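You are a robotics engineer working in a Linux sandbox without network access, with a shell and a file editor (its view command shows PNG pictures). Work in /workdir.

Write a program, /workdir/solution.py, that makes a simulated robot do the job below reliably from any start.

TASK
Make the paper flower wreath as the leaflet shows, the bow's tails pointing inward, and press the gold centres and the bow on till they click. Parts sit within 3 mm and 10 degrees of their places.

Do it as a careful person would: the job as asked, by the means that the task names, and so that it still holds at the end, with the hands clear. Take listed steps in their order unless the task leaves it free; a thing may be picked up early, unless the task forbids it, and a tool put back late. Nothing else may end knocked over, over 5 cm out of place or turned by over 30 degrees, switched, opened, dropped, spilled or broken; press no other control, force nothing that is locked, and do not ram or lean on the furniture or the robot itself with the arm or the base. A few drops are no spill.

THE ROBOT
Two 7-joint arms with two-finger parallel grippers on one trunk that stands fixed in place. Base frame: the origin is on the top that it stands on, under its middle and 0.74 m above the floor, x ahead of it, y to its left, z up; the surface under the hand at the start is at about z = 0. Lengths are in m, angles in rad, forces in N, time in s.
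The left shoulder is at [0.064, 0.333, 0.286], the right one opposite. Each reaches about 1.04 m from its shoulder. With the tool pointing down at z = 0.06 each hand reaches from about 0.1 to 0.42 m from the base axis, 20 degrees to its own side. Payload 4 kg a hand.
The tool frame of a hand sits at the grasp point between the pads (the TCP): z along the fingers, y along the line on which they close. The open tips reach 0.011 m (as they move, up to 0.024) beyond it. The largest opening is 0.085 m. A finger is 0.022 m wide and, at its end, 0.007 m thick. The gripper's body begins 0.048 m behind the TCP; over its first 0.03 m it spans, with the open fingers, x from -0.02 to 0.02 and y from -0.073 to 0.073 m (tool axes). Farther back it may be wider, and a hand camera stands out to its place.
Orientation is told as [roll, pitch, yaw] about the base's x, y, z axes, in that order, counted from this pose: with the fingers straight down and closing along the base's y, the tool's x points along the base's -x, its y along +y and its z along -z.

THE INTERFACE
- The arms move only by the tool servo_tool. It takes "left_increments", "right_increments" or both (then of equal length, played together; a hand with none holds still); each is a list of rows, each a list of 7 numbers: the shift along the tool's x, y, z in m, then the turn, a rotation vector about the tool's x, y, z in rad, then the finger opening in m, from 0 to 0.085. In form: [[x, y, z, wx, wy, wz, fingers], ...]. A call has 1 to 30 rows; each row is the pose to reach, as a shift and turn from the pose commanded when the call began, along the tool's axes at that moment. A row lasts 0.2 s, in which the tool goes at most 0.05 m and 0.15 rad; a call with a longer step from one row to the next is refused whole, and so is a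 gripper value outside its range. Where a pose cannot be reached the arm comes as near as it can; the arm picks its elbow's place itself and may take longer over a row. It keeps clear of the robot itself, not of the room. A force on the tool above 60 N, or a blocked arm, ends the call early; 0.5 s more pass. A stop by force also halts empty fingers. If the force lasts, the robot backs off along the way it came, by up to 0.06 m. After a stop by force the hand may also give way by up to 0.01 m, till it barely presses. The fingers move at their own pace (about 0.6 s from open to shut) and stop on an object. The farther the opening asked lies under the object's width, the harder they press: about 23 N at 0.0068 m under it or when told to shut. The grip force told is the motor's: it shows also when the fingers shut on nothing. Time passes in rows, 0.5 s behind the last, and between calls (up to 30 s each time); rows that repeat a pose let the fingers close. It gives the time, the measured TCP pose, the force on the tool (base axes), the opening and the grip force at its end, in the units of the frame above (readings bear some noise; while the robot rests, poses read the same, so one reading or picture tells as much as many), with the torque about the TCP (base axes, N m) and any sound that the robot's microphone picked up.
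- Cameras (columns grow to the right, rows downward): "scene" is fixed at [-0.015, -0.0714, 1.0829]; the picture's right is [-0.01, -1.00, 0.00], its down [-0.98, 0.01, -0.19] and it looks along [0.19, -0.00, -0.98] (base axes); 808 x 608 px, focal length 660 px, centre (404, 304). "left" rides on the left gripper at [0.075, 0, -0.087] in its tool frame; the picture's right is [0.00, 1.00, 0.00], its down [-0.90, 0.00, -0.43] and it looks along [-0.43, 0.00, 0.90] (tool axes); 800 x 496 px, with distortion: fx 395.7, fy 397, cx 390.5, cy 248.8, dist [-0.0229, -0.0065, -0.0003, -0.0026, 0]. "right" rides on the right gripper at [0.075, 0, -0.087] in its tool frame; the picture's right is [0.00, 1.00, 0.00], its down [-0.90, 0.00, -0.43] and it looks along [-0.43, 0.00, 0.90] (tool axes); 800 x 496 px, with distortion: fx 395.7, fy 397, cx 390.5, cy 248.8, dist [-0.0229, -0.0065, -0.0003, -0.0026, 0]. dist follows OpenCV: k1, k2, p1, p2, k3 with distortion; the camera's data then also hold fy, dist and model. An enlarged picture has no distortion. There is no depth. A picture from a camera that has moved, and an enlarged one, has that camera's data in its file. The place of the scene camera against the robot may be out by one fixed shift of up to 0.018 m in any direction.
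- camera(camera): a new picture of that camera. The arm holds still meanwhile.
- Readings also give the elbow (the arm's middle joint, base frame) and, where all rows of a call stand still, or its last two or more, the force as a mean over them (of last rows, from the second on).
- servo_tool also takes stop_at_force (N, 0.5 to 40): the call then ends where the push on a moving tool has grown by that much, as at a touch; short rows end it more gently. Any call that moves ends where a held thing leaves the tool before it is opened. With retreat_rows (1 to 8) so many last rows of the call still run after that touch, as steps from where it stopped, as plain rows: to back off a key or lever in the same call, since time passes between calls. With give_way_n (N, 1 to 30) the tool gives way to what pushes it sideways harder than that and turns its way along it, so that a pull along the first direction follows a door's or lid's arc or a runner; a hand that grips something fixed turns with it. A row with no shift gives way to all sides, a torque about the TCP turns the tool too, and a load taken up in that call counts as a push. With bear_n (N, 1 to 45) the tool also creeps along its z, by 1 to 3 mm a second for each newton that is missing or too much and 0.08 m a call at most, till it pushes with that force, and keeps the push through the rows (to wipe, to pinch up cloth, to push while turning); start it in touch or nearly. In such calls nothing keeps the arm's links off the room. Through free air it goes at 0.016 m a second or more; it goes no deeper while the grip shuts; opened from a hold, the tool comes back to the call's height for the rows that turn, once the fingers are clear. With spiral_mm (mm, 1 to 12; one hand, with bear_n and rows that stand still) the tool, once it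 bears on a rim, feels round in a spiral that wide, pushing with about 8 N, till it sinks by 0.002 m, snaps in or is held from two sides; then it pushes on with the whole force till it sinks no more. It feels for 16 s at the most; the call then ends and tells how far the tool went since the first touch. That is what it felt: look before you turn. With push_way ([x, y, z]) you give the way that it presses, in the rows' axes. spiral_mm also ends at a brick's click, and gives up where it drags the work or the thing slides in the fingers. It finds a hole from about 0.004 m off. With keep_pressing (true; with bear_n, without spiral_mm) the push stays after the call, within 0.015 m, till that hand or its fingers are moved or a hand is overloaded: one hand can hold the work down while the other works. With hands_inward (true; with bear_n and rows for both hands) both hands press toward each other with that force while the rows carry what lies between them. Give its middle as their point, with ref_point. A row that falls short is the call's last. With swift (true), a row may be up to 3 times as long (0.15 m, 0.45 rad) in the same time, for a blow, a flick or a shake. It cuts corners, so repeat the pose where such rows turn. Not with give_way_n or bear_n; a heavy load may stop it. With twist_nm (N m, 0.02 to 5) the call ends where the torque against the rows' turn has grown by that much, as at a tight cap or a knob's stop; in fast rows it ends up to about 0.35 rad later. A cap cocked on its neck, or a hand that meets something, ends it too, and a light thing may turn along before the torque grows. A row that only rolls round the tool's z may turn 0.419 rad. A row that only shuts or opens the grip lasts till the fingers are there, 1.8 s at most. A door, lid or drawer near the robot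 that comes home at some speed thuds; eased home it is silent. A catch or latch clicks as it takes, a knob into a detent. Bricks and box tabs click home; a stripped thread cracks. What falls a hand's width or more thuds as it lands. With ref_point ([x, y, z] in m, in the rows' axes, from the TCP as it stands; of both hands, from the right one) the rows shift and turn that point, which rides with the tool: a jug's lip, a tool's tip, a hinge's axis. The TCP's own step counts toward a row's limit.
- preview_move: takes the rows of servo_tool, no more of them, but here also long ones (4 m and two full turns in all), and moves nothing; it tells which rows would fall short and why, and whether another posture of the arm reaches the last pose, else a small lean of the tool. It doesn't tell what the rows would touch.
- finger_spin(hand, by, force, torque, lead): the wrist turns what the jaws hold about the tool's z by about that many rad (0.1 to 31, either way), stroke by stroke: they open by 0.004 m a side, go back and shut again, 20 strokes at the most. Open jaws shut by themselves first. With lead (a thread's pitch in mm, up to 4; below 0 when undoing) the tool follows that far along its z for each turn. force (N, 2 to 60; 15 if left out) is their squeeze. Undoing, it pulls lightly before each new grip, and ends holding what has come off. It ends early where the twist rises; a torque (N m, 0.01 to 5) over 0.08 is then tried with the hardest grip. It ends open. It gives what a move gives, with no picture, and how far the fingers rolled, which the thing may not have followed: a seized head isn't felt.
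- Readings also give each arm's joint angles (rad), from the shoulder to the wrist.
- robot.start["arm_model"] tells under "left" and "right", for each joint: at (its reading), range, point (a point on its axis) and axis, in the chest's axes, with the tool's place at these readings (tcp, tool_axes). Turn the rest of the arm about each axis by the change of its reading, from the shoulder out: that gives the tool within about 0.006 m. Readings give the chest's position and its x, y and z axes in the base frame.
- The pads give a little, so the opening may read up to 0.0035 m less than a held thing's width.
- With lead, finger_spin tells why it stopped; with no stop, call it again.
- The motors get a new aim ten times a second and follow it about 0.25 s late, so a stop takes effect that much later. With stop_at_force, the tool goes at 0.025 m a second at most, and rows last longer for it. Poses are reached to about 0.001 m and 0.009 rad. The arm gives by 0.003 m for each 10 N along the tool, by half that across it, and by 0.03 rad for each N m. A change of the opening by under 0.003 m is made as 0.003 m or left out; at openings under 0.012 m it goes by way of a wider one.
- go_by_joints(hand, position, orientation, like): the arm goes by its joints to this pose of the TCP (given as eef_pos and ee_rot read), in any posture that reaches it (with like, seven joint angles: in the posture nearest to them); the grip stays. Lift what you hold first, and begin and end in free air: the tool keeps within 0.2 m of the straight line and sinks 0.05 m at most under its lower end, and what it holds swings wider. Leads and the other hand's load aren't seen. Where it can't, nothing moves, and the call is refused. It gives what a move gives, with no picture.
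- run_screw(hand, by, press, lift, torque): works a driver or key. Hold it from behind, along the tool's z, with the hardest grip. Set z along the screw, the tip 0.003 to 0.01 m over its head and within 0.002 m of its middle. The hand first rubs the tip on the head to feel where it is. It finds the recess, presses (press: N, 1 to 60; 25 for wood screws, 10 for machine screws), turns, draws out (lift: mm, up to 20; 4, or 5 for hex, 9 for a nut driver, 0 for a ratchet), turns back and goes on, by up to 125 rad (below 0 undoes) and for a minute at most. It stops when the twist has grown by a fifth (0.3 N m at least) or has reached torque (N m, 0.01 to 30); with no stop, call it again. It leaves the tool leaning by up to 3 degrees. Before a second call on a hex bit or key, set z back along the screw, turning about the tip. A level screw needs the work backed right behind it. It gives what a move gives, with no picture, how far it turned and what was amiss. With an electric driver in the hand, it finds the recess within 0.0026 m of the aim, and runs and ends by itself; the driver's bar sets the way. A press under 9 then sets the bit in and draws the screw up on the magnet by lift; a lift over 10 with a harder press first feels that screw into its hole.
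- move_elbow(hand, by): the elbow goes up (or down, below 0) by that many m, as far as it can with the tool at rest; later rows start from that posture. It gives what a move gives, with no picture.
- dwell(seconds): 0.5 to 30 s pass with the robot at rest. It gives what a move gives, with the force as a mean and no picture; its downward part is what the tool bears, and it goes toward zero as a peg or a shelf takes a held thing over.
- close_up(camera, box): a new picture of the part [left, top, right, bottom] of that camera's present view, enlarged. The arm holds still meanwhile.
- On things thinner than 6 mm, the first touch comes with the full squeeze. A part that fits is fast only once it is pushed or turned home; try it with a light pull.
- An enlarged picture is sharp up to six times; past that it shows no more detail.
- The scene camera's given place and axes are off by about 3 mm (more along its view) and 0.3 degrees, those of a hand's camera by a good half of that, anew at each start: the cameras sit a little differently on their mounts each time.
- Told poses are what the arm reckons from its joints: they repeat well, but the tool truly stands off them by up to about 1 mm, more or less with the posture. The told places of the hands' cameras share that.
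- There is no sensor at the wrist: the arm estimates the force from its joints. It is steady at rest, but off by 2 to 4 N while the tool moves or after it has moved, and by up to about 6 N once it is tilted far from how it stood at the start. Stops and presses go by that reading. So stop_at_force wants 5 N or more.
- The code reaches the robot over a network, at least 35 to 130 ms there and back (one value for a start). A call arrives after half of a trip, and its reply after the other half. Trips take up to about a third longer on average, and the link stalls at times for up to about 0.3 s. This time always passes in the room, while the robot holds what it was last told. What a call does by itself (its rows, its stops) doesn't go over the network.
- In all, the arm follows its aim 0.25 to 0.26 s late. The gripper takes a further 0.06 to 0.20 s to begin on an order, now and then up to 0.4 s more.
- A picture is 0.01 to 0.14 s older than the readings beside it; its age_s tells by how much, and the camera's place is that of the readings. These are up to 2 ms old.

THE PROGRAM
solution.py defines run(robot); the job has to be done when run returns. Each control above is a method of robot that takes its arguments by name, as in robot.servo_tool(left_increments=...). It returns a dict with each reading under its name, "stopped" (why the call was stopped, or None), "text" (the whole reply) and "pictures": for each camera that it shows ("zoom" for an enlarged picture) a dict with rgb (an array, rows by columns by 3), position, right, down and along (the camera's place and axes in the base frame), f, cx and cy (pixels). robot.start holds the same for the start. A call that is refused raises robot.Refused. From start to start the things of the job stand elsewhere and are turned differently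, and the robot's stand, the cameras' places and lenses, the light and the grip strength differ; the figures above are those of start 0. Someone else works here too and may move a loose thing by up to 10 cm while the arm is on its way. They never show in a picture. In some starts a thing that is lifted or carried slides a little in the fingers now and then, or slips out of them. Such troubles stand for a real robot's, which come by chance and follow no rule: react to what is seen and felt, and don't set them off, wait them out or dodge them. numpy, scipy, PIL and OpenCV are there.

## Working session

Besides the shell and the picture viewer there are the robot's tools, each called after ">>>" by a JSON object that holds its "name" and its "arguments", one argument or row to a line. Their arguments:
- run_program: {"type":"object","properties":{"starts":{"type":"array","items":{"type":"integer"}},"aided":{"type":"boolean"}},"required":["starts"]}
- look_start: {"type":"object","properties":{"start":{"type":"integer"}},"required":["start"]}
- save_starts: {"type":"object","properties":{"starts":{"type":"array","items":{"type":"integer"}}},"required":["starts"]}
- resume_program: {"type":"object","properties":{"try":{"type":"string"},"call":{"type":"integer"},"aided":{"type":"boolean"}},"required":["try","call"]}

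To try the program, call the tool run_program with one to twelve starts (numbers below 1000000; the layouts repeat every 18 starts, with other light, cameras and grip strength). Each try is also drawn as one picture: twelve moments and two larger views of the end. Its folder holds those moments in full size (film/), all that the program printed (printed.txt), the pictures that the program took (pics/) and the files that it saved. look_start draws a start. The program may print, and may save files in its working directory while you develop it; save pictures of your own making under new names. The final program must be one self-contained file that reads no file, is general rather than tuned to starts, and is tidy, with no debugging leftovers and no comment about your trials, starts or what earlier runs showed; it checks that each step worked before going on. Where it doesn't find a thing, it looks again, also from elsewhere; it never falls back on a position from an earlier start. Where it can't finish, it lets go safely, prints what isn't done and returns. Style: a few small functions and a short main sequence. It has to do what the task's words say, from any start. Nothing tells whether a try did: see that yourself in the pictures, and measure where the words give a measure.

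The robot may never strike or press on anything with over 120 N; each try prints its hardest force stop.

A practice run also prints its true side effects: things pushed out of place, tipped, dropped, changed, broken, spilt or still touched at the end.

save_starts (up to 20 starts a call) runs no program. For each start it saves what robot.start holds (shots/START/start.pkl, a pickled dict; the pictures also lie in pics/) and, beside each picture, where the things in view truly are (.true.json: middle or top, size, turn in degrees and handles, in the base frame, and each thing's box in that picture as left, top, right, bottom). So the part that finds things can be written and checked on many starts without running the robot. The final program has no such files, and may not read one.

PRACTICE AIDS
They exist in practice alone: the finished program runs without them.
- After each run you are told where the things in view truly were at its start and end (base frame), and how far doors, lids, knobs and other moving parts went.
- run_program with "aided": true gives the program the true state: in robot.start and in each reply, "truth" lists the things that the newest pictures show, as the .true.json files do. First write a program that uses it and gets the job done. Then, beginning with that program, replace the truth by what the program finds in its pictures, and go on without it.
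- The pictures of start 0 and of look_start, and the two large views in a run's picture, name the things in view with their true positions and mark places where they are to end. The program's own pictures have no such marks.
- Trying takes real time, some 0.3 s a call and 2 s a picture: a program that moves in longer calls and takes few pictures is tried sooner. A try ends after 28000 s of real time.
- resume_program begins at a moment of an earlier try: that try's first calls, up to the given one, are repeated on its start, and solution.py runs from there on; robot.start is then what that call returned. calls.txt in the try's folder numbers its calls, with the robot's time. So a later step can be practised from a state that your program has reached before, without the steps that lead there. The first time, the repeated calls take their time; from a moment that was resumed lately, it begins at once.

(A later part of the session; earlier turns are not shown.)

```bash
cd /workdir && cat src/c_arm.py src/d_room.py
```

```text
# ---------------------------------------------------------------- the robot's body

FINGERS_DOWN = np.diag([-1.0, 1.0, -1.0, 1.0])
UPPER_ARM, FOREARM, HAND = 0.4208, 0.3143, 0.3095
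WIDE_OPEN, PAD_HALF = 0.085, 0.011
HOVER = 0.075       # height of the TCP at which the fingers clear everything on the table
# Spheres (x, y, z, radius) round the mast that carries the scene camera.
MAST = np.array([(0, 0, 0.03, 0.05), (0, 0, 0.075, 0.045), (0.04, 0, 0.11, 0.036),
                 (0, 0, 0.115, 0.04), (-0.07, 0, 0.115, 0.045)]
                + [(0.033 - 0.265 * z, 0, z, 0.027) for z in np.arange(0.16, 1.0, 0.035)])
HAND_SPHERES = 16
# Wrist, elbow and shoulder: the joint, the joint at the link's other end, half width and radius.
LINKS = (5, 3, 0.022, 0.044), (3, 1, 0.026, 0.053), (1, None, 0.026, 0.053)


def tip_reach(opening):
    """How far the fingertips stand beyond the TCP at this opening."""
    return np.interp(opening, (0, 0.015, 0.03, 0.046, 0.057, 0.066, 0.085),
                     (0.0240, 0.0242, 0.0234, 0.0215, 0.0196, 0.0173, 0.0108))


def fingertips(opening, play=0.0):
    """Points in the tool frame that the fingertips pass as they close by play to this opening."""
    across = np.linspace(opening / 2, (opening + play) / 2 + 0.007, 4)
    along = np.linspace(-PAD_HALF, PAD_HALF, 5)
    return np.array(list(product(along, [*across, *-across], [tip_reach(opening)])))


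def at_hover(tool):
    return shifted(tool, z=HOVER - tool[2, 3])


def hand_spheres(opening):
    """Spheres round the hand in the tool frame; the fingers come first."""
    tip, half = tip_reach(opening), opening / 2
    paired = ((0, half + 0.004, tip - 0.01, 0.013), (0, half + 0.009, tip - 0.035, 0.016),
              (0, 0.03 + 0.6 * half, -0.045, 0.022), (0, 0.035 + 0.3 * half, -0.07, 0.022),
              (0.055, 0.025, -0.162, 0.025))
    return np.array([(x, side * y, z, r) for x, y, z, r in paired for side in (1, -1)]
                    + [(0.08, 0, -0.097, 0.022), (0, 0, -0.09, 0.042), (0, 0, -0.13, 0.042),
                       (0, 0, -0.175, 0.043), (0, 0, -0.22, 0.04), (0, 0, -0.265, 0.04)])


def gap(a, b):
    """The least distance between the spheres a (..., n, 4) and the spheres b (m, 4)."""
    squares = ((a[..., :3] ** 2).sum(-1)[..., None] + (b[:, :3] ** 2).sum(-1)
               - 2 * a[..., :3] @ b[:, :3].T)
    return (np.sqrt(np.maximum(squares, 0)) - a[..., 3:] - b[:, 3]).min((-1, -2))


class Chain:
    """The kinematics of one arm, for many postures at once."""

    def __init__(self, start, side):
        model, chest = start["arm_model"][side], np.array(start["chest position"])
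        self.zero, self.limits = np.array(model["at"]), np.array(model["range"])
        self.points = np.array(model["point"]) + chest
        self.axes = np.array(model["axis"]) / length(model["axis"])[:, None]
        self.tcp, self.tool_axes = np.array(model["tcp"]) + chest, np.array(model["tool_axes"]).T
        self.shoulder = np.array([*self.points[0, :2], self.points[1, 2]])
        self.column = np.array([(*self.shoulder[:2], z, 0.048) for z in np.arange(0.03, 0.3, 0.042)])

    def forward(self, joints):
        """The joints' points and axes and the tool's poses."""
        turn, shift = np.tile(np.eye(3), (len(joints), 1, 1)), np.zeros((len(joints), 3))
        points, axes = [], []
        for point, axis, angles in zip(self.points, self.axes, (joints - self.zero).T):
            points.append(turn @ point + shift)
            axes.append(turn @ axis)
            turn = turn @ Rotation.from_rotvec(angles[:, None] * axis).as_matrix()
            shift = points[-1] - turn @ point
        tools = np.tile(np.eye(4), (len(joints), 1, 1))
        tools[:, :3, :3], tools[:, :3, 3] = turn @ self.tool_axes, turn @ self.tcp + shift
        return np.stack(points, 1), np.stack(axes, 1), tools

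    def upright(self, tools):
        """Postures near the tool poses with the elbow straight over the line to the wrist."""
        wrist = tools[:, :3, 3] - HAND * tools[:, :3, 2] - self.shoulder
        span = np.clip(length(wrist), 0.2, 0.73)
        joints = np.zeros((len(tools), 7))
        joints[:, 0] = np.arctan2(wrist[:, 1], wrist[:, 0]) * np.sign(self.axes[0, 2])
        joints[:, 1] = (np.arctan2(length(wrist[:, :2]), wrist[:, 2])
                        - np.arccos((UPPER_ARM ** 2 + span ** 2 - FOREARM ** 2) / (2 * UPPER_ARM * span)))
        joints[:, 3] = np.arccos((span ** 2 - UPPER_ARM ** 2 - FOREARM ** 2) / (2 * UPPER_ARM * FOREARM))
        joints[:, 5] = np.pi - joints[:, 1] - joints[:, 3]
        _, axes, reached = self.forward(joints)
        have, want = reached[:, :3, 0], tools[:, :3, 0]
        joints[:, 6] = np.arctan2((np.cross(have, want) * axes[:, 6]).sum(1), (have * want).sum(1))
        return joints

    def round_about(self, places, rolls, degrees):
        """Upright postures every so many degrees round the shoulder, at places (radius, height)."""
        tools = [pose((*self.shoulder[:2], height), bearing * DEG) @ pose((radius, 0, 0)) @ FINGERS_DOWN
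                 for (radius, height), bearing in product(places, range(-120, 121, degrees))]
        return np.array([(*joints[:6], roll) for joints in self.upright(np.array(tools)) for roll in rolls])

    def inverse(self, tools, seeds):
        """Postures for the tool poses that keep the seeds' third joint, and which are usable."""
        joints, free = seeds.copy(), [0, 1, 3, 4, 5, 6]
        for _ in range(16):
            flipped = np.cos(joints[:, 4]) < -0.1       # the wrist has two postures for each pose
            joints[flipped, 4:] = joints[flipped, 4:] * (1, -1, 1) + (np.pi, 0, np.pi)
            points, axes, reached = self.forward(joints)
            turn = Rotation.from_matrix(tools[:, :3, :3] @ reached[:, :3, :3].transpose(0, 2, 1))
            error = np.hstack([tools[:, :3, 3] - reached[:, :3, 3], 0.3 * turn.as_rotvec()])
            levers = reached[:, None, :3, 3] - points
            jacobian = np.concatenate([np.cross(axes, levers), 0.3 * axes], 2)[:, free]
            step = np.linalg.solve(jacobian @ jacobian.transpose(0, 2, 1) + 1e-5 * np.eye(6),
                                   jacobian @ error[..., None])[..., 0]
            joints[:, free] += step / np.maximum(1, np.abs(step).max(1, keepdims=True) / 0.5)
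        joints = wrap(joints)
        spare = np.minimum(joints - self.limits[:, 0] - (0.2, 0.1, 0.2, 0.3, 0.2, 0.1, 0.2),
                           self.limits[:, 1] - joints - (0.2, 0.1, 0.2, 0.04, 0.2, 0.1, 0.2))
        return joints, (length(error) < 1 * MM) & (spare > 0).all(1)

    def spheres(self, joints, opening):
        """Spheres round the moving links, from the fingers to the shoulder."""
        points, axes, tools = self.forward(joints)
        hand = hand_spheres(opening)
        middles = [tools[:, :3, :3] @ sphere[:3] + tools[:, :3, 3] for sphere in hand]
        radii = list(hand[:, 3])
        for joint, above, wide, radius in LINKS:
            middles += [points[:, joint] + side * wide * axes[:, joint] for side in (1, -1)]
            radii += [radius] * 2
            if above is not None:
                shares = np.arange(1, 7) / 7
                middles += [points[:, joint] + s * (points[:, above] - points[:, joint]) for s in shares]
                radii += [radius - 0.002] * 6
        return np.dstack([np.stack(middles, 1), np.tile(radii, (len(joints), 1))])


class Arm:
    """One arm with its hand and camera: its latest readings, its aim and what it holds."""

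    def __init__(self, robot, side):
        self.robot, self.side, self.chain = robot, side, Chain(robot.start, side)
        self.load, self.opening, self.clicked = None, WIDE_OPEN, False
        self.read(robot.start)
        self.aim = self.first_tool = self.tool
        self.first_picture = Picture.of(robot.start["pictures"][side])
        self.camera_shift, self.camera_fit = np.zeros(3), 0.55
        self.calibrate(self.first_picture)

    def read(self, reply):
        self.tool = pose(reply[f"{self.side}_eef_pos"])
        self.tool[:3, :3] = Rotation.from_euler("xyz", reply[f"{self.side}_ee_rot"]).as_matrix()
        self.tool = self.tool @ FINGERS_DOWN
        self.joints = np.array(reply[f"{self.side}_joint angles"])
        self.width = reply[f"{self.side}_grip_width"]
        self.gripping = reply[f"{self.side}_grasp_force"] > 0.7
        self.force = np.array(reply[f"{self.side}_contact_force"])
        self.clicked |= "snap" in str(reply.get("heard"))

    def arrive(self, reply, aim):
        """Takes in the reply to a move; tells whether the move ran to its end."""
        self.read(reply)
        self.aim = self.tool if reply["stopped"] else aim
        if self.load and not self.gripping:
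            self.load.part.frame, self.load = pose((*self.tool[:2, 3], 0)), None
            raise Setback("the part left the fingers")
        return not reply["stopped"]

    def spheres(self):
        spheres = [*self.chain.spheres(self.joints[None], self.width)[0], *self.chain.column]
        if self.load:
            spheres.append((*(self.tool @ self.load.hold)[:3, 3], self.load.part.shape.radius + 0.008))
        return np.array(spheres)

    def swing(self, joints):
        """Goes to a posture along the straight line in the joints."""
        tool = self.chain.forward(joints[None])[2][0]
        angles = Rotation.from_matrix((tool @ FINGERS_DOWN)[:3, :3]).as_euler("xyz")
        reply = self.robot.go_by_joints(hand=self.side, position=tool[:3, 3].tolist(),
                                        orientation=angles.tolist(), like=joints.tolist())
        if not self.arrive(reply, tool):
            raise Setback(f"the {self.side} arm was stopped on its way")

    def move(self, target, step=0.02, **options):
        """Moves the tool straight to a pose nearby, by at most step in a row, and lets it settle."""
        change = np.linalg.inv(self.aim) @ target
        shift = np.r_[change[:3, 3], Rotation.from_matrix(change[:3, :3]).as_rotvec()]
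        count = int(np.clip(np.ceil(max(length(shift[:3]) / step, length(shift[3:]) / 0.1)), 1, 28))
        rows = [[*(shift * min(1, k / count)).tolist(), float(self.opening)] for k in range(1, count + 3)]
        return self.arrive(self.robot.servo_tool(**{f"{self.side}_increments": rows}, **options), target)

    def set_fingers(self, opening):
        if opening != self.opening:
            self.opening = opening
            self.move(self.aim)

    def rise(self):
        if self.tool[2, 3] < HOVER - 2 * MM:
            self.move(at_hover(self.aim), 0.01)

    def calibrate(self, picture):
        if self.camera_fit < 0.85 and self.width > 0.04 and not self.load:
            shift, fit = camera_shift(picture, self.tool, self.width)
            if fit > self.camera_fit:
                self.camera_shift, self.camera_fit = shift, fit

    def look(self, point=None, half=None):
        """A picture from the hand; with a point, an enlarged one of what lies within half of it."""
        if point is None:
            data = self.robot.camera(camera=self.side)["pictures"][self.side]
            self.calibrate(Picture.of(data))
        else:
            box = self.first_picture.box(apply(self.first_tool @ np.linalg.inv(self.tool), point), half)
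            data = self.robot.close_up(camera=self.side, box=box)["pictures"]["zoom"]
        return Picture.of(data, self.tool[:3, :3] @ self.camera_shift)


# ---------------------------------------------------------------- moving through the room

@dataclass(eq=False)
class Way:
    """Postures of an arm: the first is reached through free air, the others by short moves."""
    cost: float
    arm: Arm
    joints: np.ndarray
    opening: float
    choice: object


class Room:
    """Keeps the arms clear of leaflet, walls, robot and table. One works while the other rests."""

    def __init__(self, arms, leaflet):
        self.arms, self.leaflet = arms, leaflet
        self.sides, self.rests = (np.inf, -np.inf), {}
        for arm in arms:
            self.widen(arm.chain.shoulder, 0.11)
            for *middle, radius in arm.spheres():
                self.widen(middle, radius + 0.005)
        for arm in arms:
            other = self.other(arm).chain
            postures = arm.chain.round_about([(0.3, 0.42)], (0, 1.6, -1.6), 5)
            clear = np.minimum(self.clearance(arm, postures, WIDE_OPEN, other.column).min(1), 0.025)
            apart = np.minimum(length(arm.chain.forward(postures)[2][:, :3, 3] - other.shoulder), 0.72)
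            self.rests[arm] = postures[np.argmax(20 * clear + apart - 0.01 * np.abs(postures[:, 6]))]

    def other(self, arm):
        return self.arms[arm is self.arms[0]]

    def widen(self, point, margin):
        """Walls may stand at the sides, so the arms stay near where something is known to be."""
        lateral = apply(np.linalg.inv(self.leaflet), point)[1]
        self.sides = min(self.sides[0], lateral - margin), max(self.sides[1], lateral + margin)

    def free(self, points):
        """The distances of points from the leaflet and from the walls."""
        x, y, z = np.moveaxis(apply(np.linalg.inv(self.leaflet), points), -1, 0)
        off_sheet = np.maximum(z * np.cos(LEAFLET_SLOPE) - x * np.sin(LEAFLET_SLOPE),
                               z - LEAFLET_SHEET * np.sin(LEAFLET_SLOPE))
        leaflet = np.hypot(np.maximum(off_sheet, 0), np.maximum(np.abs(y) - LEAFLET_HALF, 0))
        walls = np.minimum.reduce([LEAFLET_DEPTH - x, y - self.sides[0], self.sides[1] - y])
        return np.stack([leaflet - 0.01, walls])

    def clearance(self, arm, joints, opening, others):
        """For each posture, the room left to leaflet, walls, robot and, lastly, the table."""
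        spheres = arm.chain.spheres(joints, opening)[:, :-2]        # the shoulder stays in its place
        robot = np.minimum(gap(spheres, np.concatenate([MAST, others])),
                           gap(spheres[:, :HAND_SPHERES], arm.chain.column))
        return np.stack([*(self.free(spheres[..., :3]) - spheres[..., 3]).min(-1), robot - 0.008,
                         3 * ((spheres[..., 2] - spheres[..., 3]).min(1) - 0.038)], 1)

    def ways(self, arms, opening, options):
        """The options (cost, tool poses, choice) that the arms can follow, with their full cost."""
        return [way for arm in arms for way in self.ways_of(arm, opening, options)]

    def ways_of(self, arm, opening, options):
        """The ways of one arm, with the elbow upright or swung to either side."""
        other = self.other(arm)
        others = np.concatenate([other.chain.spheres(self.rests[other][None], WIDE_OPEN)[0],
                                 other.chain.column])
        costs, runs, choices = zip(*options)
        tools = np.reshape(runs, (-1, 4, 4))
        seeds, shape, ways = arm.chain.upright(tools), np.shape(runs)[:2], []
        for swivel in (0, -0.6, 0.6):
            seeds[:, 2] = swivel
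            joints, usable = arm.chain.inverse(tools, seeds)
            clear = np.zeros(len(tools))
            clear[usable] = self.clearance(arm, joints[usable], opening, others)[:, :3].min(1)
            joints, clear = joints.reshape(*shape, 7), clear.reshape(shape).min(1)
            cost = (np.array(costs) + 40 * np.maximum(0.04 - clear, 0) + abs(swivel)
                    + 0.3 * np.abs(joints[:, 0] - arm.joints).max(1)
                    + np.maximum(0.8 - joints[:, :, 3].min(1), 0))
            good = (clear > 0) & (np.ptp(joints, axis=1).max(1) < 1)
            ways += [Way(cost[k], arm, joints[k], opening, choices[k]) for k in np.flatnonzero(good)]
        return ways

    def route(self, arm, goal):
        """The shortest chain of postures to goal with clear straight lines between them, or None."""
        others = self.other(arm).spheres()
        places = (0.28, 0.11), (0.4, 0.11), (0.52, 0.11), (0.65, 0.11), (0.27, 0.22), (0.3, 0.42)
        lifted = np.array([arm.joints, goal]) - (0, 0.25, 0, 0, 0, 0, 0)
        stops = np.vstack([lifted, arm.chain.round_about(places, (arm.joints[6], goal[6]), 15)])
        stops = stops[self.clearance(arm, stops, arm.opening, others).min(1) > 0.015]
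        nodes = np.vstack([arm.joints, goal, stops])
        needed = np.minimum(self.clearance(arm, nodes, arm.opening, others), 0.022) - 0.005
        steps = length((nodes[:, None] - nodes) * (1, 1, 1, 1, 0.5, 0.5, 0.3)) + 0.2
        if arm.load:        # is carried low
            steps[:, 2:] += 10 * np.abs(arm.chain.forward(stops)[2][:, 2, 3] - 0.11)
        queue, reached, checks = [(0, 0, [0])], set(), 0
        while queue and checks < 1500:
            _, cost, path = heapq.heappop(queue)
            if path[-1] in reached:
                continue
            checks += 1
            ends = nodes[[path[-2:][0], path[-1]]]
            line = np.linspace(*ends, 2 + int((np.ptp(ends, axis=0) * (25, 25, 25, 25, 15, 15, 8)).max()))
            if (self.clearance(arm, line, arm.opening, others) < needed[path[-2:]].min(0)).any():
                continue
            if path[-1] == 1:
                return nodes[path]
            reached.add(path[-1])
            for k in set(range(len(nodes))) - reached:
                total = cost + steps[path[-1], k]
                heapq.heappush(queue, (total + 1.5 * (steps[k, 1] - 0.2), total, path + [k]))
        return None

    def travel(self, arm, goal):
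        """Takes the arm through free air to a posture; tells whether there was a route."""
        path = self.route(arm, goal)
        if path is None:
            return False
        try:
            for a, b in zip(path[:-1], path[1:]):
                for joints in np.linspace(a, b, 2 + int(np.abs(b - a)[:6].max() / 1.1))[1:]:
                    arm.swing(joints)
        except arm.robot.Refused:
            return False
        return True

    def rest(self, arm):
        points = arm.chain.forward(np.array([arm.joints, self.rests[arm]]))[0]
        return length(points[0] - points[1]).max() < 0.02 or self.travel(arm, self.rests[arm])

    def withdraw(self):
        for arm in (*self.arms, self.arms[0]):
            self.rest(arm)

    def go(self, ways):
        """Takes an arm to the beginning of the best way that can be reached, and gives that way."""
        for _ in range(min(len(ways), 10)):
            way = min(ways, key=lambda way: way.cost)
            arm, other = way.arm, self.other(way.arm)
            if self.rest(other) or (self.rest(arm) and self.rest(other)):
                if not arm.load:
                    arm.set_fingers(way.opening)
                if self.travel(arm, way.joints[0]):
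                    return way
            for alike in ways:
                if alike.arm is arm:
                    alike.cost += 3 * np.exp(-2 * length(alike.joints[0] - way.joints[0]))
        raise Setback("no arm can get there")
```

```bash
cd /workdir && cat src/e_table.py
```

```text
# ---------------------------------------------------------------- what lies on the table

WINDOWS = 0.022 * np.array([(x, y, 0) for x, y in product(range(-5, 6), repeat=2) if np.hypot(x, y) < 5.9])
SLANTS = [(0, 0), *circle(20 * DEG, 0, 6)[:-1, :2], *circle(38 * DEG, 0, 10)[:-1, :2]]


class Part:
    """A part with the pose and the lie in which it was last seen."""

    def __init__(self, kind, colour, frame):
        self.kind, self.colour, self.frame = kind, colour, frame
        self.shape, self.lie = SHAPES[kind], SHAPES[kind].upright

    @property
    def place(self):
        return self.frame[:3, 3]

    @property
    def fallen(self):
        return self.lie is not self.shape.upright

    def gauge(self, arm, reach=0.006, turn=15 * DEG, others=()):
        """Measures it in an enlarged picture, upright or in other lies; gives 0 if it doesn't show."""
        picture = arm.look(self.place + (0, 0, 0.005), self.shape.radius + reach + 0.002)
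        lies = (self.shape.upright, *others)
        frames, scores = zip(*(close_pose(picture, lie, self.frame, reach, turn) for lie in lies))
        best = np.argmax([score + 0.04 * (lie is self.lie) for lie, score in zip(lies, scores)])
        if scores[best] < 0.55:
            return 0
        self.lie, self.frame = lies[best], frames[best]
        return scores[best]


@dataclass(eq=False)
class Load:
    part: Part
    grip: Grip
    hold: np.ndarray        # the part's pose in the tool frame


class Table:
    """Where the ring and the loose parts were last seen, and how to look for them."""

    def __init__(self, robot, room):
        self.robot, self.room = robot, room
        self.parts, self.mounted, self.ring = [], [], pose((0.3, 0, 0))
        self.seen = np.zeros(TABLE.shape[:2], bool)
        self.scene_shift = np.zeros(3)
        self.misses = []        # poses of the tool in which it has just failed to take a part

    def survey(self, picture):
        """The colour masks of a picture's top view, and the mask of what it shows."""
        spheres = np.concatenate([MAST, *(arm.spheres() for arm in self.room.arms)])
        shown = table_shown(picture, self.room.leaflet, spheres)
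        return top_view(picture, shown), shown

    def scene(self):
        return Picture.of(self.robot.camera(camera="scene")["pictures"]["scene"], self.scene_shift)

    def note(self, picture):
        """Enters the loose parts that a picture shows."""
        masks, shown = self.survey(picture)
        self.seen |= shown
        masks["green"] &= self.off_ring(TABLE) > 0.005
        for kind, colour, place in find_blobs(masks, shown):
            known = any(length((part.place - place)[:2]) < 0.012 for part in self.loose(kind, colour))
            mounted = min(length((place - peg_tip(self.ring, peg))[:2]) for peg in FLOWERS) < 0.02
            if known or mounted or length(place - self.ring[:3, 3]) > REGION:
                continue
            frame, score = rough_pose(picture, SHAPES[kind].upright, pose(place), 0.01)
            if score > 0.27:
                self.enter(Part(kind, colour, frame))

    def loose(self, kind, colour):
        return [part for part in self.parts if (part.kind, part.colour) == (kind, colour)]

    def enter(self, part):
        self.parts = [other for other in self.parts if length((other.place - part.place)[:2]) > 0.018]
        self.parts.append(part)

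    def forget(self, part):
        self.parts = [other for other in self.parts if other is not part]

    def view(self, point, arms):
        """Takes one of the arms to where its camera overlooks a point, and gives that arm."""
        options = [(2 * abs(lean) + 10 * abs(back - 0.235),
                    [pose(point, yaw) @ pose(tilt=(0, lean)) @ FINGERS_DOWN @ pose((0, 0, -back))], None)
                   for yaw, lean, back in product(ALL_ROUND, (0, -0.35, 0.35), (0.235, 0.17))]
        return self.room.go([way for arm in arms for way in self.room.ways_of(arm, arm.opening, options)]).arm

    def explore(self, near, arms):
        """Yields pictures of the table piece by piece: round near first, then where none has looked."""
        weight = (np.exp(-(length(TABLE - near) / 0.12) ** 2)
                  + np.exp(-(length(TABLE - self.ring[:3, 3]) / 0.35) ** 2) * np.where(self.seen, 0.1, 0.4))
        weight *= self.room.free(TABLE).min(0) > 0
        for _ in range(24):
            gain = cv2.blur(weight, (75, 75)) * (weight > 0)
            point = TABLE[np.unravel_index(gain.argmax(), gain.shape)]
            try:
                picture = self.view(point, arms).look()
            except Setback:
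                weight *= length(TABLE - point) > 0.12
                continue
            shown = cv2.erode(self.survey(picture)[1].astype(np.uint8), np.ones((25, 25))) > 0
            weight *= ~shown & (length(TABLE - point) > 0.05)
            yield picture

    def locate_ring(self, arms):
        """Measures the ring from above; that also tells how the scene camera is shifted."""
        spotted, share = find_ring(self.survey(self.scene())[0])
        for picture in self.explore(spotted if share > 0.3 else self.ring[:3, 3], arms):
            middle, seen = find_ring(self.survey(picture)[0])
            if seen < 0.3:
                continue
            arm = self.view(middle, arms)
            middle, _ = find_ring(self.survey(arm.look())[0])
            ring, score = ring_pose(arm.look(middle, 0.11), middle)
            if score > 0.5:
                self.ring = ring
                if share > 0.55 and length(ring[:3, 3] - spotted) < 0.04:
                    self.scene_shift += ring[:3, 3] - spotted
                return
        raise Setback("the ring is not to be seen")

    def search_wreath(self, kind, colour):
        """Looks for a part on and beside the wreath, where it may lie aslant or on top of something."""
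        shape, middle = SHAPES[kind], self.ring[:3, 3] + (0, 0, 0.012)
        taken = [part.place for part in self.mounted + self.parts if part.kind == kind]
        arm = self.view(middle, self.room.arms)
        picture = arm.look()
        self.note(picture)
        size = round(shape.radius / CELL)
        tinted = cv2.blur(self.survey(picture)[0][colour].astype(np.float32), (size, size)) > 0.5

        def plausible(place):
            return (tinted[cell_of(picture.at_height(picture.project(place), TABLE[0, 0, 2]))]
                    and all(length((place - other) * LEVEL) > 0.008 for other in taken))

        near = cv2.dilate(tinted.astype(np.uint8), np.ones((13, 13)))
        windows = [place for place in middle + WINDOWS if near[cell_of(place)]]
        slants = SLANTS[:1] if shape.upright.marks is None else SLANTS
        finds = sorted((rough_pose(picture, shape.upright, pose(place, 0, slant), 0.012)
                        for place, slant in product(windows, slants)), key=lambda find: -find[1])
        parts = [Part(kind, colour, frame) for frame, _ in finds if plausible(frame[:3, 3])][:6]
        scores = [part.gauge(arm, 0.006, np.pi, shape.fallen) for part in parts]
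        if any(scores):
            part = parts[np.argmax(scores)]
            if part.lie.marks is None:
                self.settle(part, picture.position)
            self.enter(part)

    def find(self, kind, colour, near, lost):
        """The loose part of this kind closest to near, or to where one was lost; searches for it."""
        if lost:
            near = lost.place
            if length(near - self.ring[:3, 3]) < RING_OUTER + 0.05:
                self.search_wreath(kind, colour)
        if not self.loose(kind, colour):
            self.note(self.scene())
        search = self.explore(near, self.room.arms)
        while not self.loose(kind, colour) and (picture := next(search, None)):
            self.note(picture)
        if not self.loose(kind, colour):
            self.search_wreath(kind, colour)
        if not self.loose(kind, colour):
            raise Impasse(f"the {colour} {kind} is nowhere to be seen")
        return min(self.loose(kind, colour), key=lambda part: length(part.place - near))

    def measure(self, arm, part):
        """Looks at a part from just above; forgets it if it isn't there."""
        picture = arm.look()
        self.note(picture)
        part.frame, _ = rough_pose(picture, part.lie, part.frame, 0.012)
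        if part not in self.parts or not part.gauge(arm, 0.004, np.pi, part.shape.fallen):
            self.forget(part)
            raise Setback("it is not where it was seen")
        if part.lie.marks is None:
            self.settle(part, picture.position)
        elif tilt_of(part.frame) < 4 * DEG:
            part.frame = levelled(part.frame)
        part.frame[2, 3] = max(part.frame[2, 3], -0.6 * MM)

    def off_ring(self, points):
        radius = length(points[..., :2] - self.ring[:2, 3])
        return np.maximum(radius - RING_OUTER, RING_INNER - radius)

    def space(self, points, apart_from=None):
        """The level distance of points from the ring and the loose parts."""
        distance = self.off_ring(points)
        for part in self.parts:
            if part is not apart_from:
                distance = np.minimum(distance, length((points - part.place)[..., :2]) - part.shape.radius)
        return distance

    def level(self, points):
        """The height of the wreath, as far as it is made, under points; 0 beside it."""
        tips = [peg_tip(self.ring, peg) for peg in PEGS]
        heights = [tip[2] * (length((points - tip) * LEVEL) < 0.0035) for tip in tips]
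        heights.append(RING_TOP * (self.off_ring(points) < MM))
        for part in self.mounted:
            x, y, _ = apply(np.linalg.inv(part.frame), points).T
            rim = np.minimum(part.shape.radius + MM, 0.029 - 0.015 * np.abs(wrap(np.arctan2(y, x), 60 * DEG)))
            top = 0.013 if part.shape.clicks else petal_height(np.maximum(np.hypot(x, y) / MM, 8.5)) * MM
            heights.append((part.shape.seat + top) * (np.hypot(x, y) < rim))
        return np.max(heights, axis=0)

    def settle(self, part, eye):
        """Puts a part whose height no picture tells where the line of sight meets wreath or table."""
        sight = eye - part.place - (0, 0, 0.006)
        places = part.place + np.outer(np.linspace(0.02, 0, 21) - part.place[2], sight / sight[2])
        part.frame = pose(places[np.argmax(self.level(places) > places[:, 2] - MM / 2)], yaw_of(part.frame))
```

```bash
cd /workdir && cat src/f_job.py; cat dev.py x8.py lg.sh pv.py t_top.py util.py
```

```text
# ---------------------------------------------------------------- handling a part

def grasp_pose(grip, yaw, lean=0.0):
    """The tool's pose in the part's frame; a leaning hand takes it near the pads' lower corners."""
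    edge = np.clip(grip.edge + 0.02 * lean, -0.006, max(0.006, grip.edge))
    height = max(grip.height, 0.0012 + (PAD_HALF - abs(edge)) * abs(np.sin(lean)))
    return (pose((0, 0, height), yaw) @ pose(tilt=(0, lean)) @ FINGERS_DOWN
            @ pose((edge, 0, -tip_reach(grip.width))))


def tipping_pose(load):
    """The tool's pose, against the spot where a fallen part is to land, that stands it on edge."""
    radius, middle = load.part.shape.radius, apply(load.hold, (0, 0, 0.005))
    tool = pose((-radius, 0, radius + 0.003), tilt=(0, load.grip.tipped)) @ FINGERS_DOWN @ pose(-middle)
    hand = hand_spheres(load.grip.width)
    return shifted(tool, z=max(0, (hand[:, 3] + 0.001 - apply(tool, hand[:, :3])[:, 2]).max()))


def mounting_ways(table, arm, shape, grip, hold, peg):
    """Ways to the peg for a part so held: beside it, where the camera sees it; over it; down."""
    options, turns = [], np.arange(0, 359 * DEG, shape.upright.period or 20 * DEG)
    for yaw in yaw_of(table.ring) + shape.yaw + turns:
        seated = pose((*peg_tip(table.ring, peg)[:2], shape.seat), yaw) @ np.linalg.inv(hold)
        options.append((0, [at_hover(seated @ pose((-0.045, 0, 0))), at_hover(seated), seated], yaw))
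    return table.room.ways([arm], grip.opening, options)


def fitted_grasp(table, part, grip, yaw, lean, share):
    """The tool's pose for a grip that follows a share of the part's slant, and how cramped it is."""
    middle = pose((0, 0, 0.006))
    frame = levelled(part.frame @ middle, share) @ np.linalg.inv(middle)
    sides = apply(middle @ pose(yaw=yaw), [(0, grip.width / 2, 0), (0, -grip.width / 2, 0)])
    lower_side = (apply(part.frame, sides) - apply(frame, sides))[:, 2].min()
    tool = shifted(frame @ grasp_pose(grip, yaw, lean), z=lower_side)
    soles = apply(tool, fingertips(grip.width, grip.play))
    lift = max(0, (table.level(soles) - soles[:, 2]).max() + 0.5 * MM)
    crowding = np.clip(0.01 - table.space(soles, part).min(), 0, 0.014)
    return shifted(tool, z=lift), 300 * crowding + np.interp(lift, (0, 0.002, 0.03), (0, 3, 150))


def grasping_ways(table, arm, part, peg):
    """Ways to take a part; those that can go on to its peg are much preferred."""
    ways, shares = [], (1, 0.5, 0) if tilt_of(part.frame) > DEG else (1,)
    for rank, grip in enumerate(part.lie.grips):
        options, onward = [], {}
        for yaw in grip.yaws:
            key = yaw % round(part.lie.period / DEG or 1)
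            if grip.mounts and key not in onward:
                hold = np.linalg.inv(grasp_pose(grip, yaw * DEG))
                onward[key] = [way.cost for way in mounting_ways(table, arm, part.shape, grip, hold, peg)]
            for lean, share in product(grip.leans, shares):
                tool, cramp = fitted_grasp(table, part, grip, yaw * DEG, lean * DEG, share)
                direct = bool(lean == 0 and share == 1 and cramp < 5 and onward.get(key))
                cost = rank + cramp + 4 * abs(lean - grip.leans[0]) * DEG
                cost += min(*onward[key], 3) / 2 if direct else 4
                cost += 10 * sum(agree(tool, miss, 0.004, 10 * DEG) for miss in table.misses)
                grasp = np.linalg.inv(part.frame) @ tool
                options.append((cost, [at_hover(tool), tool], (grip, grasp, direct)))
        ways += table.room.ways([arm], grip.opening, options)
    return ways


def approach(table, part, peg):
    """Takes a hand over a part, again and again till the part lies as it was planned for."""
    table.room.widen(part.place, 0.1)
    for _ in range(4):
        ways = [way for arm in table.room.arms for way in grasping_ways(table, arm, part, peg)]
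        if not ways:
            table.forget(part)
        way = table.room.go(ways)
        lie, planned = part.lie, part.frame
        table.measure(way.arm, part)
        if part.lie is lie and agree(planned, part.frame, 0.005, 6 * DEG):
            return way.arm, *way.choice
    raise Setback("it does not stay in its place")


def pick_up(table, arm, part, grip, grasp):
    """Lowers the open fingers round a part, grips it, checks its width and lifts it."""
    tool = part.frame @ grasp
    table.misses.append(tool)
    arm.move(shifted(tool, z=0.02))
    if not arm.move(tool, 0.003, stop_at_force=8):
        raise Setback("the fingers met something")
    if grip.sink:
        arm.move(shifted(tool, z=-grip.sink))
    arm.set_fingers(grip.width - grip.squeeze)
    if not arm.gripping or not -0.0045 < arm.width - grip.width < 0.0025:
        arm.set_fingers(grip.opening)
        raise Setback("the fingers did not close on it")
    table.parts.remove(part)
    arm.load = Load(part, grip, np.linalg.inv(arm.tool) @ part.frame)
    arm.rise()
    table.misses.clear()


def regauge(arm):
    """Measures how the part sits in the fingers now."""
    part = arm.load.part
    part.frame = arm.tool @ arm.load.hold
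    if not part.gauge(arm):
        raise Setback("it sits askew in the fingers")
    arm.load.hold = np.linalg.inv(arm.tool) @ part.frame


def let_go(arm, opening):
    arm.load = None
    arm.set_fingers(opening)
    arm.rise()


def free_spots(table, arm, peg):
    """The best spots (cost, place) for the held part: clear ones from which it can go to its peg."""
    shape = arm.load.part.shape
    spots = TABLE[::15, ::15][table.seen[::15, ::15]] * LEVEL
    space = np.minimum(table.space(spots), table.room.free(spots).min(0) - 0.03) - shape.radius
    costs = 40 * np.maximum(0.05 - space, 0) + 3 * length(spots - arm.tool[:3, 3])
    usable = (space > 0.015) & (spots[:, 0] > 0.06) & (length(spots - table.ring[:3, 3]) < 0.45)
    grip = shape.upright.grips[0]
    grasp = grasp_pose(grip, 0)
    options = [(0, [pose(spots[k], yaw) @ grasp], k) for k in np.flatnonzero(usable) for yaw in (0, np.pi)]
    takers = [taker for taker in table.room.arms
              if mounting_ways(table, taker, shape, grip, np.linalg.inv(grasp), peg)]
    onward = np.full(len(spots), 10.0)
    for way in table.room.ways(takers, grip.opening, options):
        onward[way.choice] = min(onward[way.choice], way.cost)
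    costs += 2 * onward + 1000 * ~usable
    return [(costs[k], spots[k]) for k in np.argsort(costs)[:80]]


def set_down(table, arm, peg):
    """Lays the held part on a free spot, or stands it on edge there, so that it tips over."""
    part, tipping = arm.load.part, arm.load.grip.tipped
    if tipping:
        release, opening = tipping_pose(arm.load), 2 * part.shape.radius + 0.015
    else:
        release, opening = np.linalg.inv(arm.load.hold), arm.load.grip.width + 0.008
    hand = hand_spheres(opening)
    low = hand[apply(release, hand[:, :3])[:, 2] - hand[:, 3] < 0.033]
    options = []
    for (cost, spot), yaw in product(free_spots(table, arm, peg), ALL_ROUND):
        tool = pose(spot, yaw) @ release
        crowding = max(0, (low[:, 3] - table.space(apply(tool, low[:, :3]))).max())
        options.append((cost + 500 * crowding, [at_hover(tool), tool], pose(spot, yaw)))
    part.frame = table.room.go(table.room.ways([arm], opening, options)).choice
    arm.move(shifted(part.frame @ release, z=0.015))
    arm.move(part.frame @ release, 0.002, stop_at_force=8)
    if tipping:
        part.lie = part.shape.upright
    table.parts.append(part)
    let_go(arm, opening)


def sight_peg(table, arm, peg):
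    """Carries the part beside its peg and measures that; gives its tip and the part's yaw on it."""
    load = arm.load
    for _ in range(3):
        yaw = table.room.go(mounting_ways(table, arm, load.part.shape, load.grip, load.hold, peg)).choice
        expected = peg_tip(table.ring, peg)
        tip = find_peg(arm.look(expected, 0.012), expected, 0.006)
        if tip is not None:
            table.ring = shifted(table.ring, *(tip - expected))
            return tip, yaw
        table.locate_ring([arm])
    raise Setback("its peg is not to be seen")


def thread(arm, tip, yaw):
    """Lowers the held part over the peg; tells whether the peg went into its hole."""
    shape = arm.load.part.shape

    def tool_at(height):
        return pose((*tip[:2], height), yaw) @ np.linalg.inv(arm.load.hold)

    regauge(arm)
    arm.move(at_hover(tool_at(0)))
    arm.move(tool_at(tip[2] + 0.005), 0.008)
    regauge(arm)
    arm.move(tool_at(tip[2] + 0.0015), 0.002)
    tips = apply(tool_at(0), fingertips(arm.width))[:, 2].min()
    lowest = min(max(shape.seat + (0.002 if shape.clicks else 0.001), shape.floor - tips), tip[2] - 0.004)
    arm.move(tool_at(lowest), 0.001, stop_at_force=8)
    regauge(arm)
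    miss = (arm.tool @ arm.load.hold)[:3, 3] - (*tip[:2], lowest)
    return arm.clicked or (miss[2] < 0.0018 and length(miss[:2]) < 0.0025)


def press(arm):
    """Pushes straight down, harder step by step, till it clicks; then eases off."""
    start = arm.aim
    for depth in np.arange(0.002, 0.03, 0.002):
        if arm.clicked or arm.force[2] > 30:
            break
        arm.move(shifted(start, z=-depth), 0.001)
    arm.move(shifted(arm.aim, z=arm.tool[2, 3] - arm.aim[2, 3]), 0.004)


def press_from_above(arm, frame):
    """Presses a part that stands on its peg with the tips of the shut fingers."""
    arm.set_fingers(0.0)
    over = pose((*frame[:2, 3], frame[2, 3] + 0.018 + tip_reach(0)), yaw_of(arm.aim @ FINGERS_DOWN))
    arm.move(at_hover(over) @ FINGERS_DOWN)
    arm.move(over @ FINGERS_DOWN, 0.004, stop_at_force=8)
    press(arm)
    arm.rise()


def put_on(table, arm, peg):
    """Puts the held part on its peg and measures how it sits there; tells whether it clicked."""
    part, arm.clicked = arm.load.part, False
    for aside in (0, 0.8 * MM, -0.8 * MM):
        tip, yaw = sight_peg(table, arm, peg)
        if thread(arm, tip + aside * arm.tool[:3, 0], yaw):
            break
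        arm.rise()
    else:
        raise Setback("it does not go on its peg")
    if part.shape.clicks:
        press(arm)
    let_go(arm, arm.load.grip.width + 0.008)
    part.frame = pose((*tip[:2], part.shape.seat), yaw)
    if part.shape.clicks and not arm.clicked:
        press_from_above(arm, part.frame)
    if not arm.clicked and not part.gauge(arm):
        raise Setback("it is not on its peg")
    table.enter(part)
    return arm.clicked


def twist(table, part, turn):
    """Turns a flower on its peg, bearing on it with a fingertip on either side of the peg."""
    opening = 0.01
    tools = [pose(part.place + (0, 0, tip_reach(opening)), yaw) @ FINGERS_DOWN for yaw in ALL_ROUND]
    options = [(0, [at_hover(tool), tool, tool @ pose(yaw=-turn)], tool) for tool in tools]
    way = table.room.go(table.room.ways(table.room.arms, opening, options))
    arm = way.arm
    table.forget(part)
    arm.move(shifted(way.choice, z=0.015))
    arm.move(way.choice, 0.002, stop_at_force=5)
    arm.move(arm.aim @ pose(yaw=-turn), bear_n=4)
    arm.aim = arm.tool
    arm.rise()


def free_hands(table, peg):
    """Lifts the hands off the work and lays down what they hold."""
    for arm in table.room.arms:
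        arm.rise()
        if arm.load:
            set_down(table, arm, peg)


def advance(table, part, peg):
    """Does what a loose part needs next; tells whether it is now as the leaflet shows it."""
    shape, off_peg = part.shape, length((part.place - peg_tip(table.ring, peg)) * LEVEL)
    if not shape.clicks and not part.fallen and off_peg < 0.004 and part.place[2] < shape.seat + 0.003:
        turn = wrap(yaw_of(table.ring) + shape.yaw - yaw_of(part.frame), shape.upright.period)
        if abs(turn) < 8.5 * DEG:
            return True
        twist(table, part, turn)
        return False
    arm, grip, grasp, direct = approach(table, part, peg)
    pick_up(table, arm, part, grip, grasp)
    if direct:
        return put_on(table, arm, peg)
    set_down(table, arm, peg)
    return False


def mount(table, kind, colour, peg):
    """Gets one part onto its peg, whatever it takes: clearing, righting or moving it first."""
    part = None
    for _ in range(20):
        try:
            free_hands(table, peg)
            if part not in table.parts:
                part = table.find(kind, colour, peg_tip(table.ring, peg), part)
            if advance(table, part, peg):
                table.forget(part)
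                table.mounted.append(part)
                return
        except Setback as reason:
            print(f"Trouble with the {colour} {kind}: {reason}.")
    raise Impasse(f"the {colour} {kind} could not be put on")


def get_bearings(robot, arms):
    """Finds the leaflet, takes the arms out of the scene camera's view and finds ring and parts."""
    pictures = [Picture.of(robot.start["pictures"]["scene"]), *(arm.first_picture for arm in arms)]
    for _ in range(4):
        leaflet, score = find_leaflet(pictures)
        if score > 0.4:
            break
        for arm in arms:
            arm.move(shifted(arm.aim, z=0.04) @ pose(yaw=0.6))
        pictures[1:] = [arm.look() for arm in arms]
    else:
        raise Impasse("the leaflet is not to be seen")
    table = Table(robot, Room(arms, leaflet))
    table.room.withdraw()
    table.locate_ring(arms)
    table.room.withdraw()
    scene = table.scene()
    table.room.leaflet, _ = find_leaflet([scene, *pictures])
    table.note(scene)
    return table


def abandon(arm):
    """Lowers what the hand holds till it touches, lets go and lifts the hand clear."""
    load, arm.load = arm.load, None
    if load:
        arm.move(shifted(arm.aim, z=-(arm.tool @ load.hold)[2, 3]), 0.004, stop_at_force=6)
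        arm.set_fingers(load.grip.opening)
    arm.rise()


def run(robot):
    arms, steps = [Arm(robot, "left"), Arm(robot, "right")], list(STEPS)
    try:
        table = get_bearings(robot, arms)
        while steps:
            mount(table, *steps[0])
            del steps[0]
        table.room.withdraw()
        print("The wreath is done.")
    except (Impasse, Setback, robot.Refused) as reason:
        for arm in arms:
            abandon(arm)
        print(f"Stopped: {reason}.")
        for kind, colour, peg in steps:
            print(f"Not done: the {colour} {kind} on the {peg} peg.")


# ---- development overlay
np.set_printoptions(precision=3,suppress=True,linewidth=220)
import time as _time, builtins as _b
_N=[0];_C=[0];_T=[0.0];_F=[]
def log(*a):
    if not _F: _F.append(open('log.txt','w'))
    _b.print(*a,file=_F[0],flush=True)
def print(*a):
    log('!!',*a); _b.print(f'[{_C[0]}]',*[str(x)[:200] for x in a])
def fmt(T): return None if T is None else f"({T[0,3]*1e3:.1f},{T[1,3]*1e3:.1f},{T[2,3]*1e3:.1f}) yaw {yaw_of(T)/DEG:.1f} tilt {tilt_of(T)/DEG:.1f}"
def draw(name,picture,lines,point,half,step):
    v=picture.around(point,half,step); im=np.clip(np.exp(v.log)-8,0,255).astype(np.uint8)[...,::-1].copy()
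    for a in v.project(lines[:,0]): cv2.circle(im,tuple(np.round(a*16).astype(int).tolist()),14,(0,255,255),-1,cv2.LINE_AA,4)
    cv2.putText(im,f'{_C[0]} {name}',(3,14),0,0.5,(255,255,0)); cv2.imwrite(f'd{_C[0]:04d}_{name}.jpg',im)
class _Spy:
    def __init__(s,r): s.r=r; s.start=r.start; s.Refused=r.Refused
    def __getattr__(s,name):
        def f(**k):
            _C[0]+=1
            try: r=getattr(s.r,name)(**k)
            except s.r.Refused as e: log(_C[0],name,'REFUSED',e,k); raise
            side=k.get('hand') or ('left' if 'left_increments' in k else 'right' if 'right_increments' in k else None)
            if side:
                p=np.array(r[side+'_eef_pos'])*1e3; a=np.array(r[side+'_ee_rot'])/DEG
                extra={k:v for k,v in r.items() if not k.startswith(('left','right','chest')) and k not in ('text','pictures','time_s','arm_model','truth','head pan, tilt') and v is not None}
                log(f"  {_C[0]} t{r['time_s']:.0f} {name[:2]} {side[0]} {p.round(1)} {a.round(1)} w {r[side+'_grip_width']*1e3:.1f} g {r[side+'_grasp_force']} F {r[side+'_contact_force']} q {np.array(r[side+'_joint angles']).round(2)} {extra or ''}")
            else: log(f"  {_C[0]} {name} {k}")
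            return r
        return f
_run=run
def run(robot): _run(_Spy(robot))
_cp,_ro,_pg,_rp,_fl=close_pose,rough_pose,find_peg,ring_pose,find_leaflet
def close_pose(p,s,g,*a):
    f,sh=_cp(p,s,g,*a)
    if s.marks is not None: log('    exact',fmt(f),round(sh,2))
    if sh>0.55 or s.marks is not None:
        r=0.016 if s.body is not None else length(s.outline).max()+0.008
        draw('close%d'%(sh*100),p,outline(p,s,f) if s.marks is None else apply(f,s.marks),g[:3,3]+(0,0,0.005),r,r/160)
    return f,sh
def rough_pose(p,s,g,*a):
    f,sc=_ro(p,s,g,*a); log('    rough',fmt(g),'->',fmt(f),round(float(sc),2))
    return f,sc
def find_peg(p,g,r):
    t=_pg(p,g,r); log('    peg',g*1e3,None if t is None else t*1e3); draw('peg',p,edges(circle(1*MM,0,10))+(g if t is None else t),g,0.012,0.075*MM); return t
def ring_pose(p,m):
    f,sc=_rp(p,m); log('    ring',fmt(f),sc); draw('ring',p,np.concatenate([edges(circle(4*MM,0,8))+peg_tip(f,k) for k in PEGS]),m,0.11,0.4*MM); return f,sc
def find_leaflet(p):
    f,sc=_fl(p); log('leaflet',fmt(f),sc); return f,sc
_mount=mount
def mount(table,*a):
    log('=== STEP',a,[f'{p.colour[:2]}{p.kind[:2]}{p.place[0]*1e3:.0f},{p.place[1]*1e3:.0f}' for p in table.parts]); return _mount(table,*a)
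_go=Room.go
def _go2(s,ways):
    w=_go(s,ways); c=s.clearance(w.arm,w.joints,w.opening,s.other(w.arm).spheres())[:,:3].min(0)
    log(f'    way {w.arm.side} cost {w.cost:.1f} clear {c*1e3}',(f'width {w.choice[0].width} direct {w.choice[2]}' if isinstance(w.choice,tuple) else '')); return w
Room.go=_go2
_rg=regauge
def regauge(arm):
    h=arm.load.hold; _rg(arm); log(f'    slid {length(h[:3,3]-arm.load.hold[:3,3])*1e3:.1f} hold',fmt(FINGERS_DOWN@arm.load.hold))
_run2=run
def run(robot):
    _run2(robot)
    T=robot.camera(camera='scene').get('truth')
    if not T: return
    T=T['things'] if isinstance(T,dict) else T
    ring=[t for t in T if t['name']=='wreath ring'][0]; R=pose((*ring['centre'][:2],0),ring['yaw']*DEG); out=[]
    for t in T:
        n=t['name']; k='leaf' if 'rosette' in n else 'centre' if 'centre' in n else 'bow' if 'paper bow' in n else n.split()[0]
        if k not in SHAPES: continue
        d=min(length((np.array(t['centre'])-peg_tip(R,p))[:2]) for p in FLOWERS) if k!='bow' else length(apply(R,(0,0.062,0))[:2]-t['centre'][:2])
        a=0 if k=='centre' else wrap((t['yaw']-ring['yaw'])*DEG-SHAPES[k].yaw,SHAPES[k].upright.period)/DEG
        z=t['centre'][2]-dict(leaf=.014,large=.016,small=.018,centre=.025,bow=.015)[k]
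        out.append((d*1e3,abs(a),abs(z)*1e3))
    _b.print('VERDICT',len(out),np.max(out,0).round(1))

# experiment: the leaflet does not show at first
_fl3=find_leaflet; _k=[0]
def find_leaflet(p):
    _k[0]+=1; f,s=_fl3(p)
    return f,(0 if _k[0]<3 else s)
#!/bin/bash
# lg.sh run from to
awk -v a=$2 -v b=$3 '/^  [0-9]+ /{c=$1} c>=a&&c<=b' runs/$1/log.txt | sed -E 's/ q \[[^]]*\]//; s/\[ +/[/g; s/ +/ /g; s/\{.camera.: .(left|right).(, .box.*)?\}//' | cut -c1-${4:-170}
from t_top import *
ims=[]
for a in sys.argv[1:]:
    run,cs=a.split(':'); pc=piccalls(run)
    for c in cs.split(','):
        im=cv2.resize(cv2.imread(pc[int(c)]),(533,330),interpolation=cv2.INTER_AREA); cv2.putText(im,f'{run[-7:]} {c}',(3,14),0,0.5,(255,255,0)); ims.append(im)
sheet(ims,'/workdir/v/a.png',min(3,len(ims)))
import sys,re,glob
from util import *
exec(open('core.py').read())
def state(run,call):
    """joints and widths at a call, from the log"""
    s=start(int(run.split('start')[1])%18); st={k:(np.array(s[k+'_joint angles']),0.085) for k in('left','right')}
    for l in open(f'runs/{run}/log.txt'):
        m=re.match(r'  (\d+) t\d+ \w\w (\w) .* w ([\d.]+) g .* q \[([^]]*)\]',l)
        if m and int(m[1])<=call: st['left' if m[2]=='l' else 'right']=(np.array(m[4].split(),float),float(m[3])/1e3)
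        m=re.match(r'leaflet \(([-\d.]+),([-\d.]+),.*yaw ([-\d.]+)',l)
        if m: L=pose((float(m[1])/1e3,float(m[2])/1e3,0),float(m[3])*DEG)
    sp=[MAST]
    for k,(q,w) in st.items(): c=Chain(s,k); sp+=[c.spheres(q[None],w)[0],c.column]
    return L,np.concatenate(sp)
def piccalls(run):
    calls=[int(m[1]) for l in open(f'runs/{run}/log.txt') if (m:=re.match(r'  (\d+) (camera|close_up) ',l))]
    fs=sorted(f for f in glob.glob(f'runs/{run}/pics/*.png') if '/000_' not in f); fs.sort(key=lambda f:int(f.split('/')[-1].split('_')[0])); return dict(zip(calls,fs))
def pic(run,call): return Picture.of(load(piccalls(run)[call]))
COL={'green':(0,255,0),'gold':(0,255,255),'purple':(255,0,255),'red':(0,0,255),'blue':(255,128,0),'white':(255,255,255)}
def show(run,call):
    L,sp=state(run,call); p=pic(run,call); masks,shown=top_view(p,L,sp)
    im=cv2.remap(np.clip(np.exp(p.log)-8,0,255).astype(np.uint8)[...,::-1].copy(),p.project(TABLE).astype(np.float32),None,cv2.INTER_LINEAR)
    im[~shown]//=3
    for k,m in masks.items(): im[m&~(cv2.erode(m.astype('u1'),np.ones((3,3)))>0)]=COL[k]
    for k,c,pl in find_blobs(masks,shown): cv2.circle(im,tuple(int(v) for v in cell_of(pl)[::-1]),22,(0,128,255),1)
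    im=im[::-1,::-1][40:,100:700].copy(); cv2.putText(im,f'{run} {call}',(3,14),0,0.5,(255,255,0)); return im
if __name__=='__main__':
    sheet([show(*a.split(':')[:1],int(a.split(':')[1])) for a in sys.argv[1:]],'v/a.png',3)
import cv2,numpy as np,json,pickle
def sheet(fs,out,cols=2,scale=1):
    ims=[cv2.imread(f) if isinstance(f,str) else f for f in fs]
    if scale!=1: ims=[cv2.resize(i,None,fx=scale,fy=scale,interpolation=cv2.INTER_AREA) for i in ims]
    H=max(i.shape[0] for i in ims);W=max(i.shape[1] for i in ims)
    ims=[cv2.copyMakeBorder(i,0,H-i.shape[0],0,W-i.shape[1],0) for i in ims]
    while len(ims)%cols: ims.append(ims[0]*0)
    cv2.imwrite(out,np.vstack([np.hstack(ims[i:i+cols]) for i in range(0,len(ims),cols)]))
def load(path):
    path=path.replace('.png','').replace('.json','')
    c=json.load(open(path+'.json'))
    for k in ('position','right','down','along','dist'):
        if k in c: c[k]=np.array(c[k],float)
    c['rgb']=cv2.imread(path+'.png')[...,::-1].copy()
    return c
def start(i): return pickle.load(open(f'/workdir/shots/{i}/start.pkl','rb'))
def truth(i):
    T={}
    for c in ('scene','left','right'):
        for t in json.load(open(f'/workdir/shots/{i}/pics/000_{c}.true.json'))['things']:
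            T[(t['name'],tuple(t['centre']))]=t
    return list(T.values())
```

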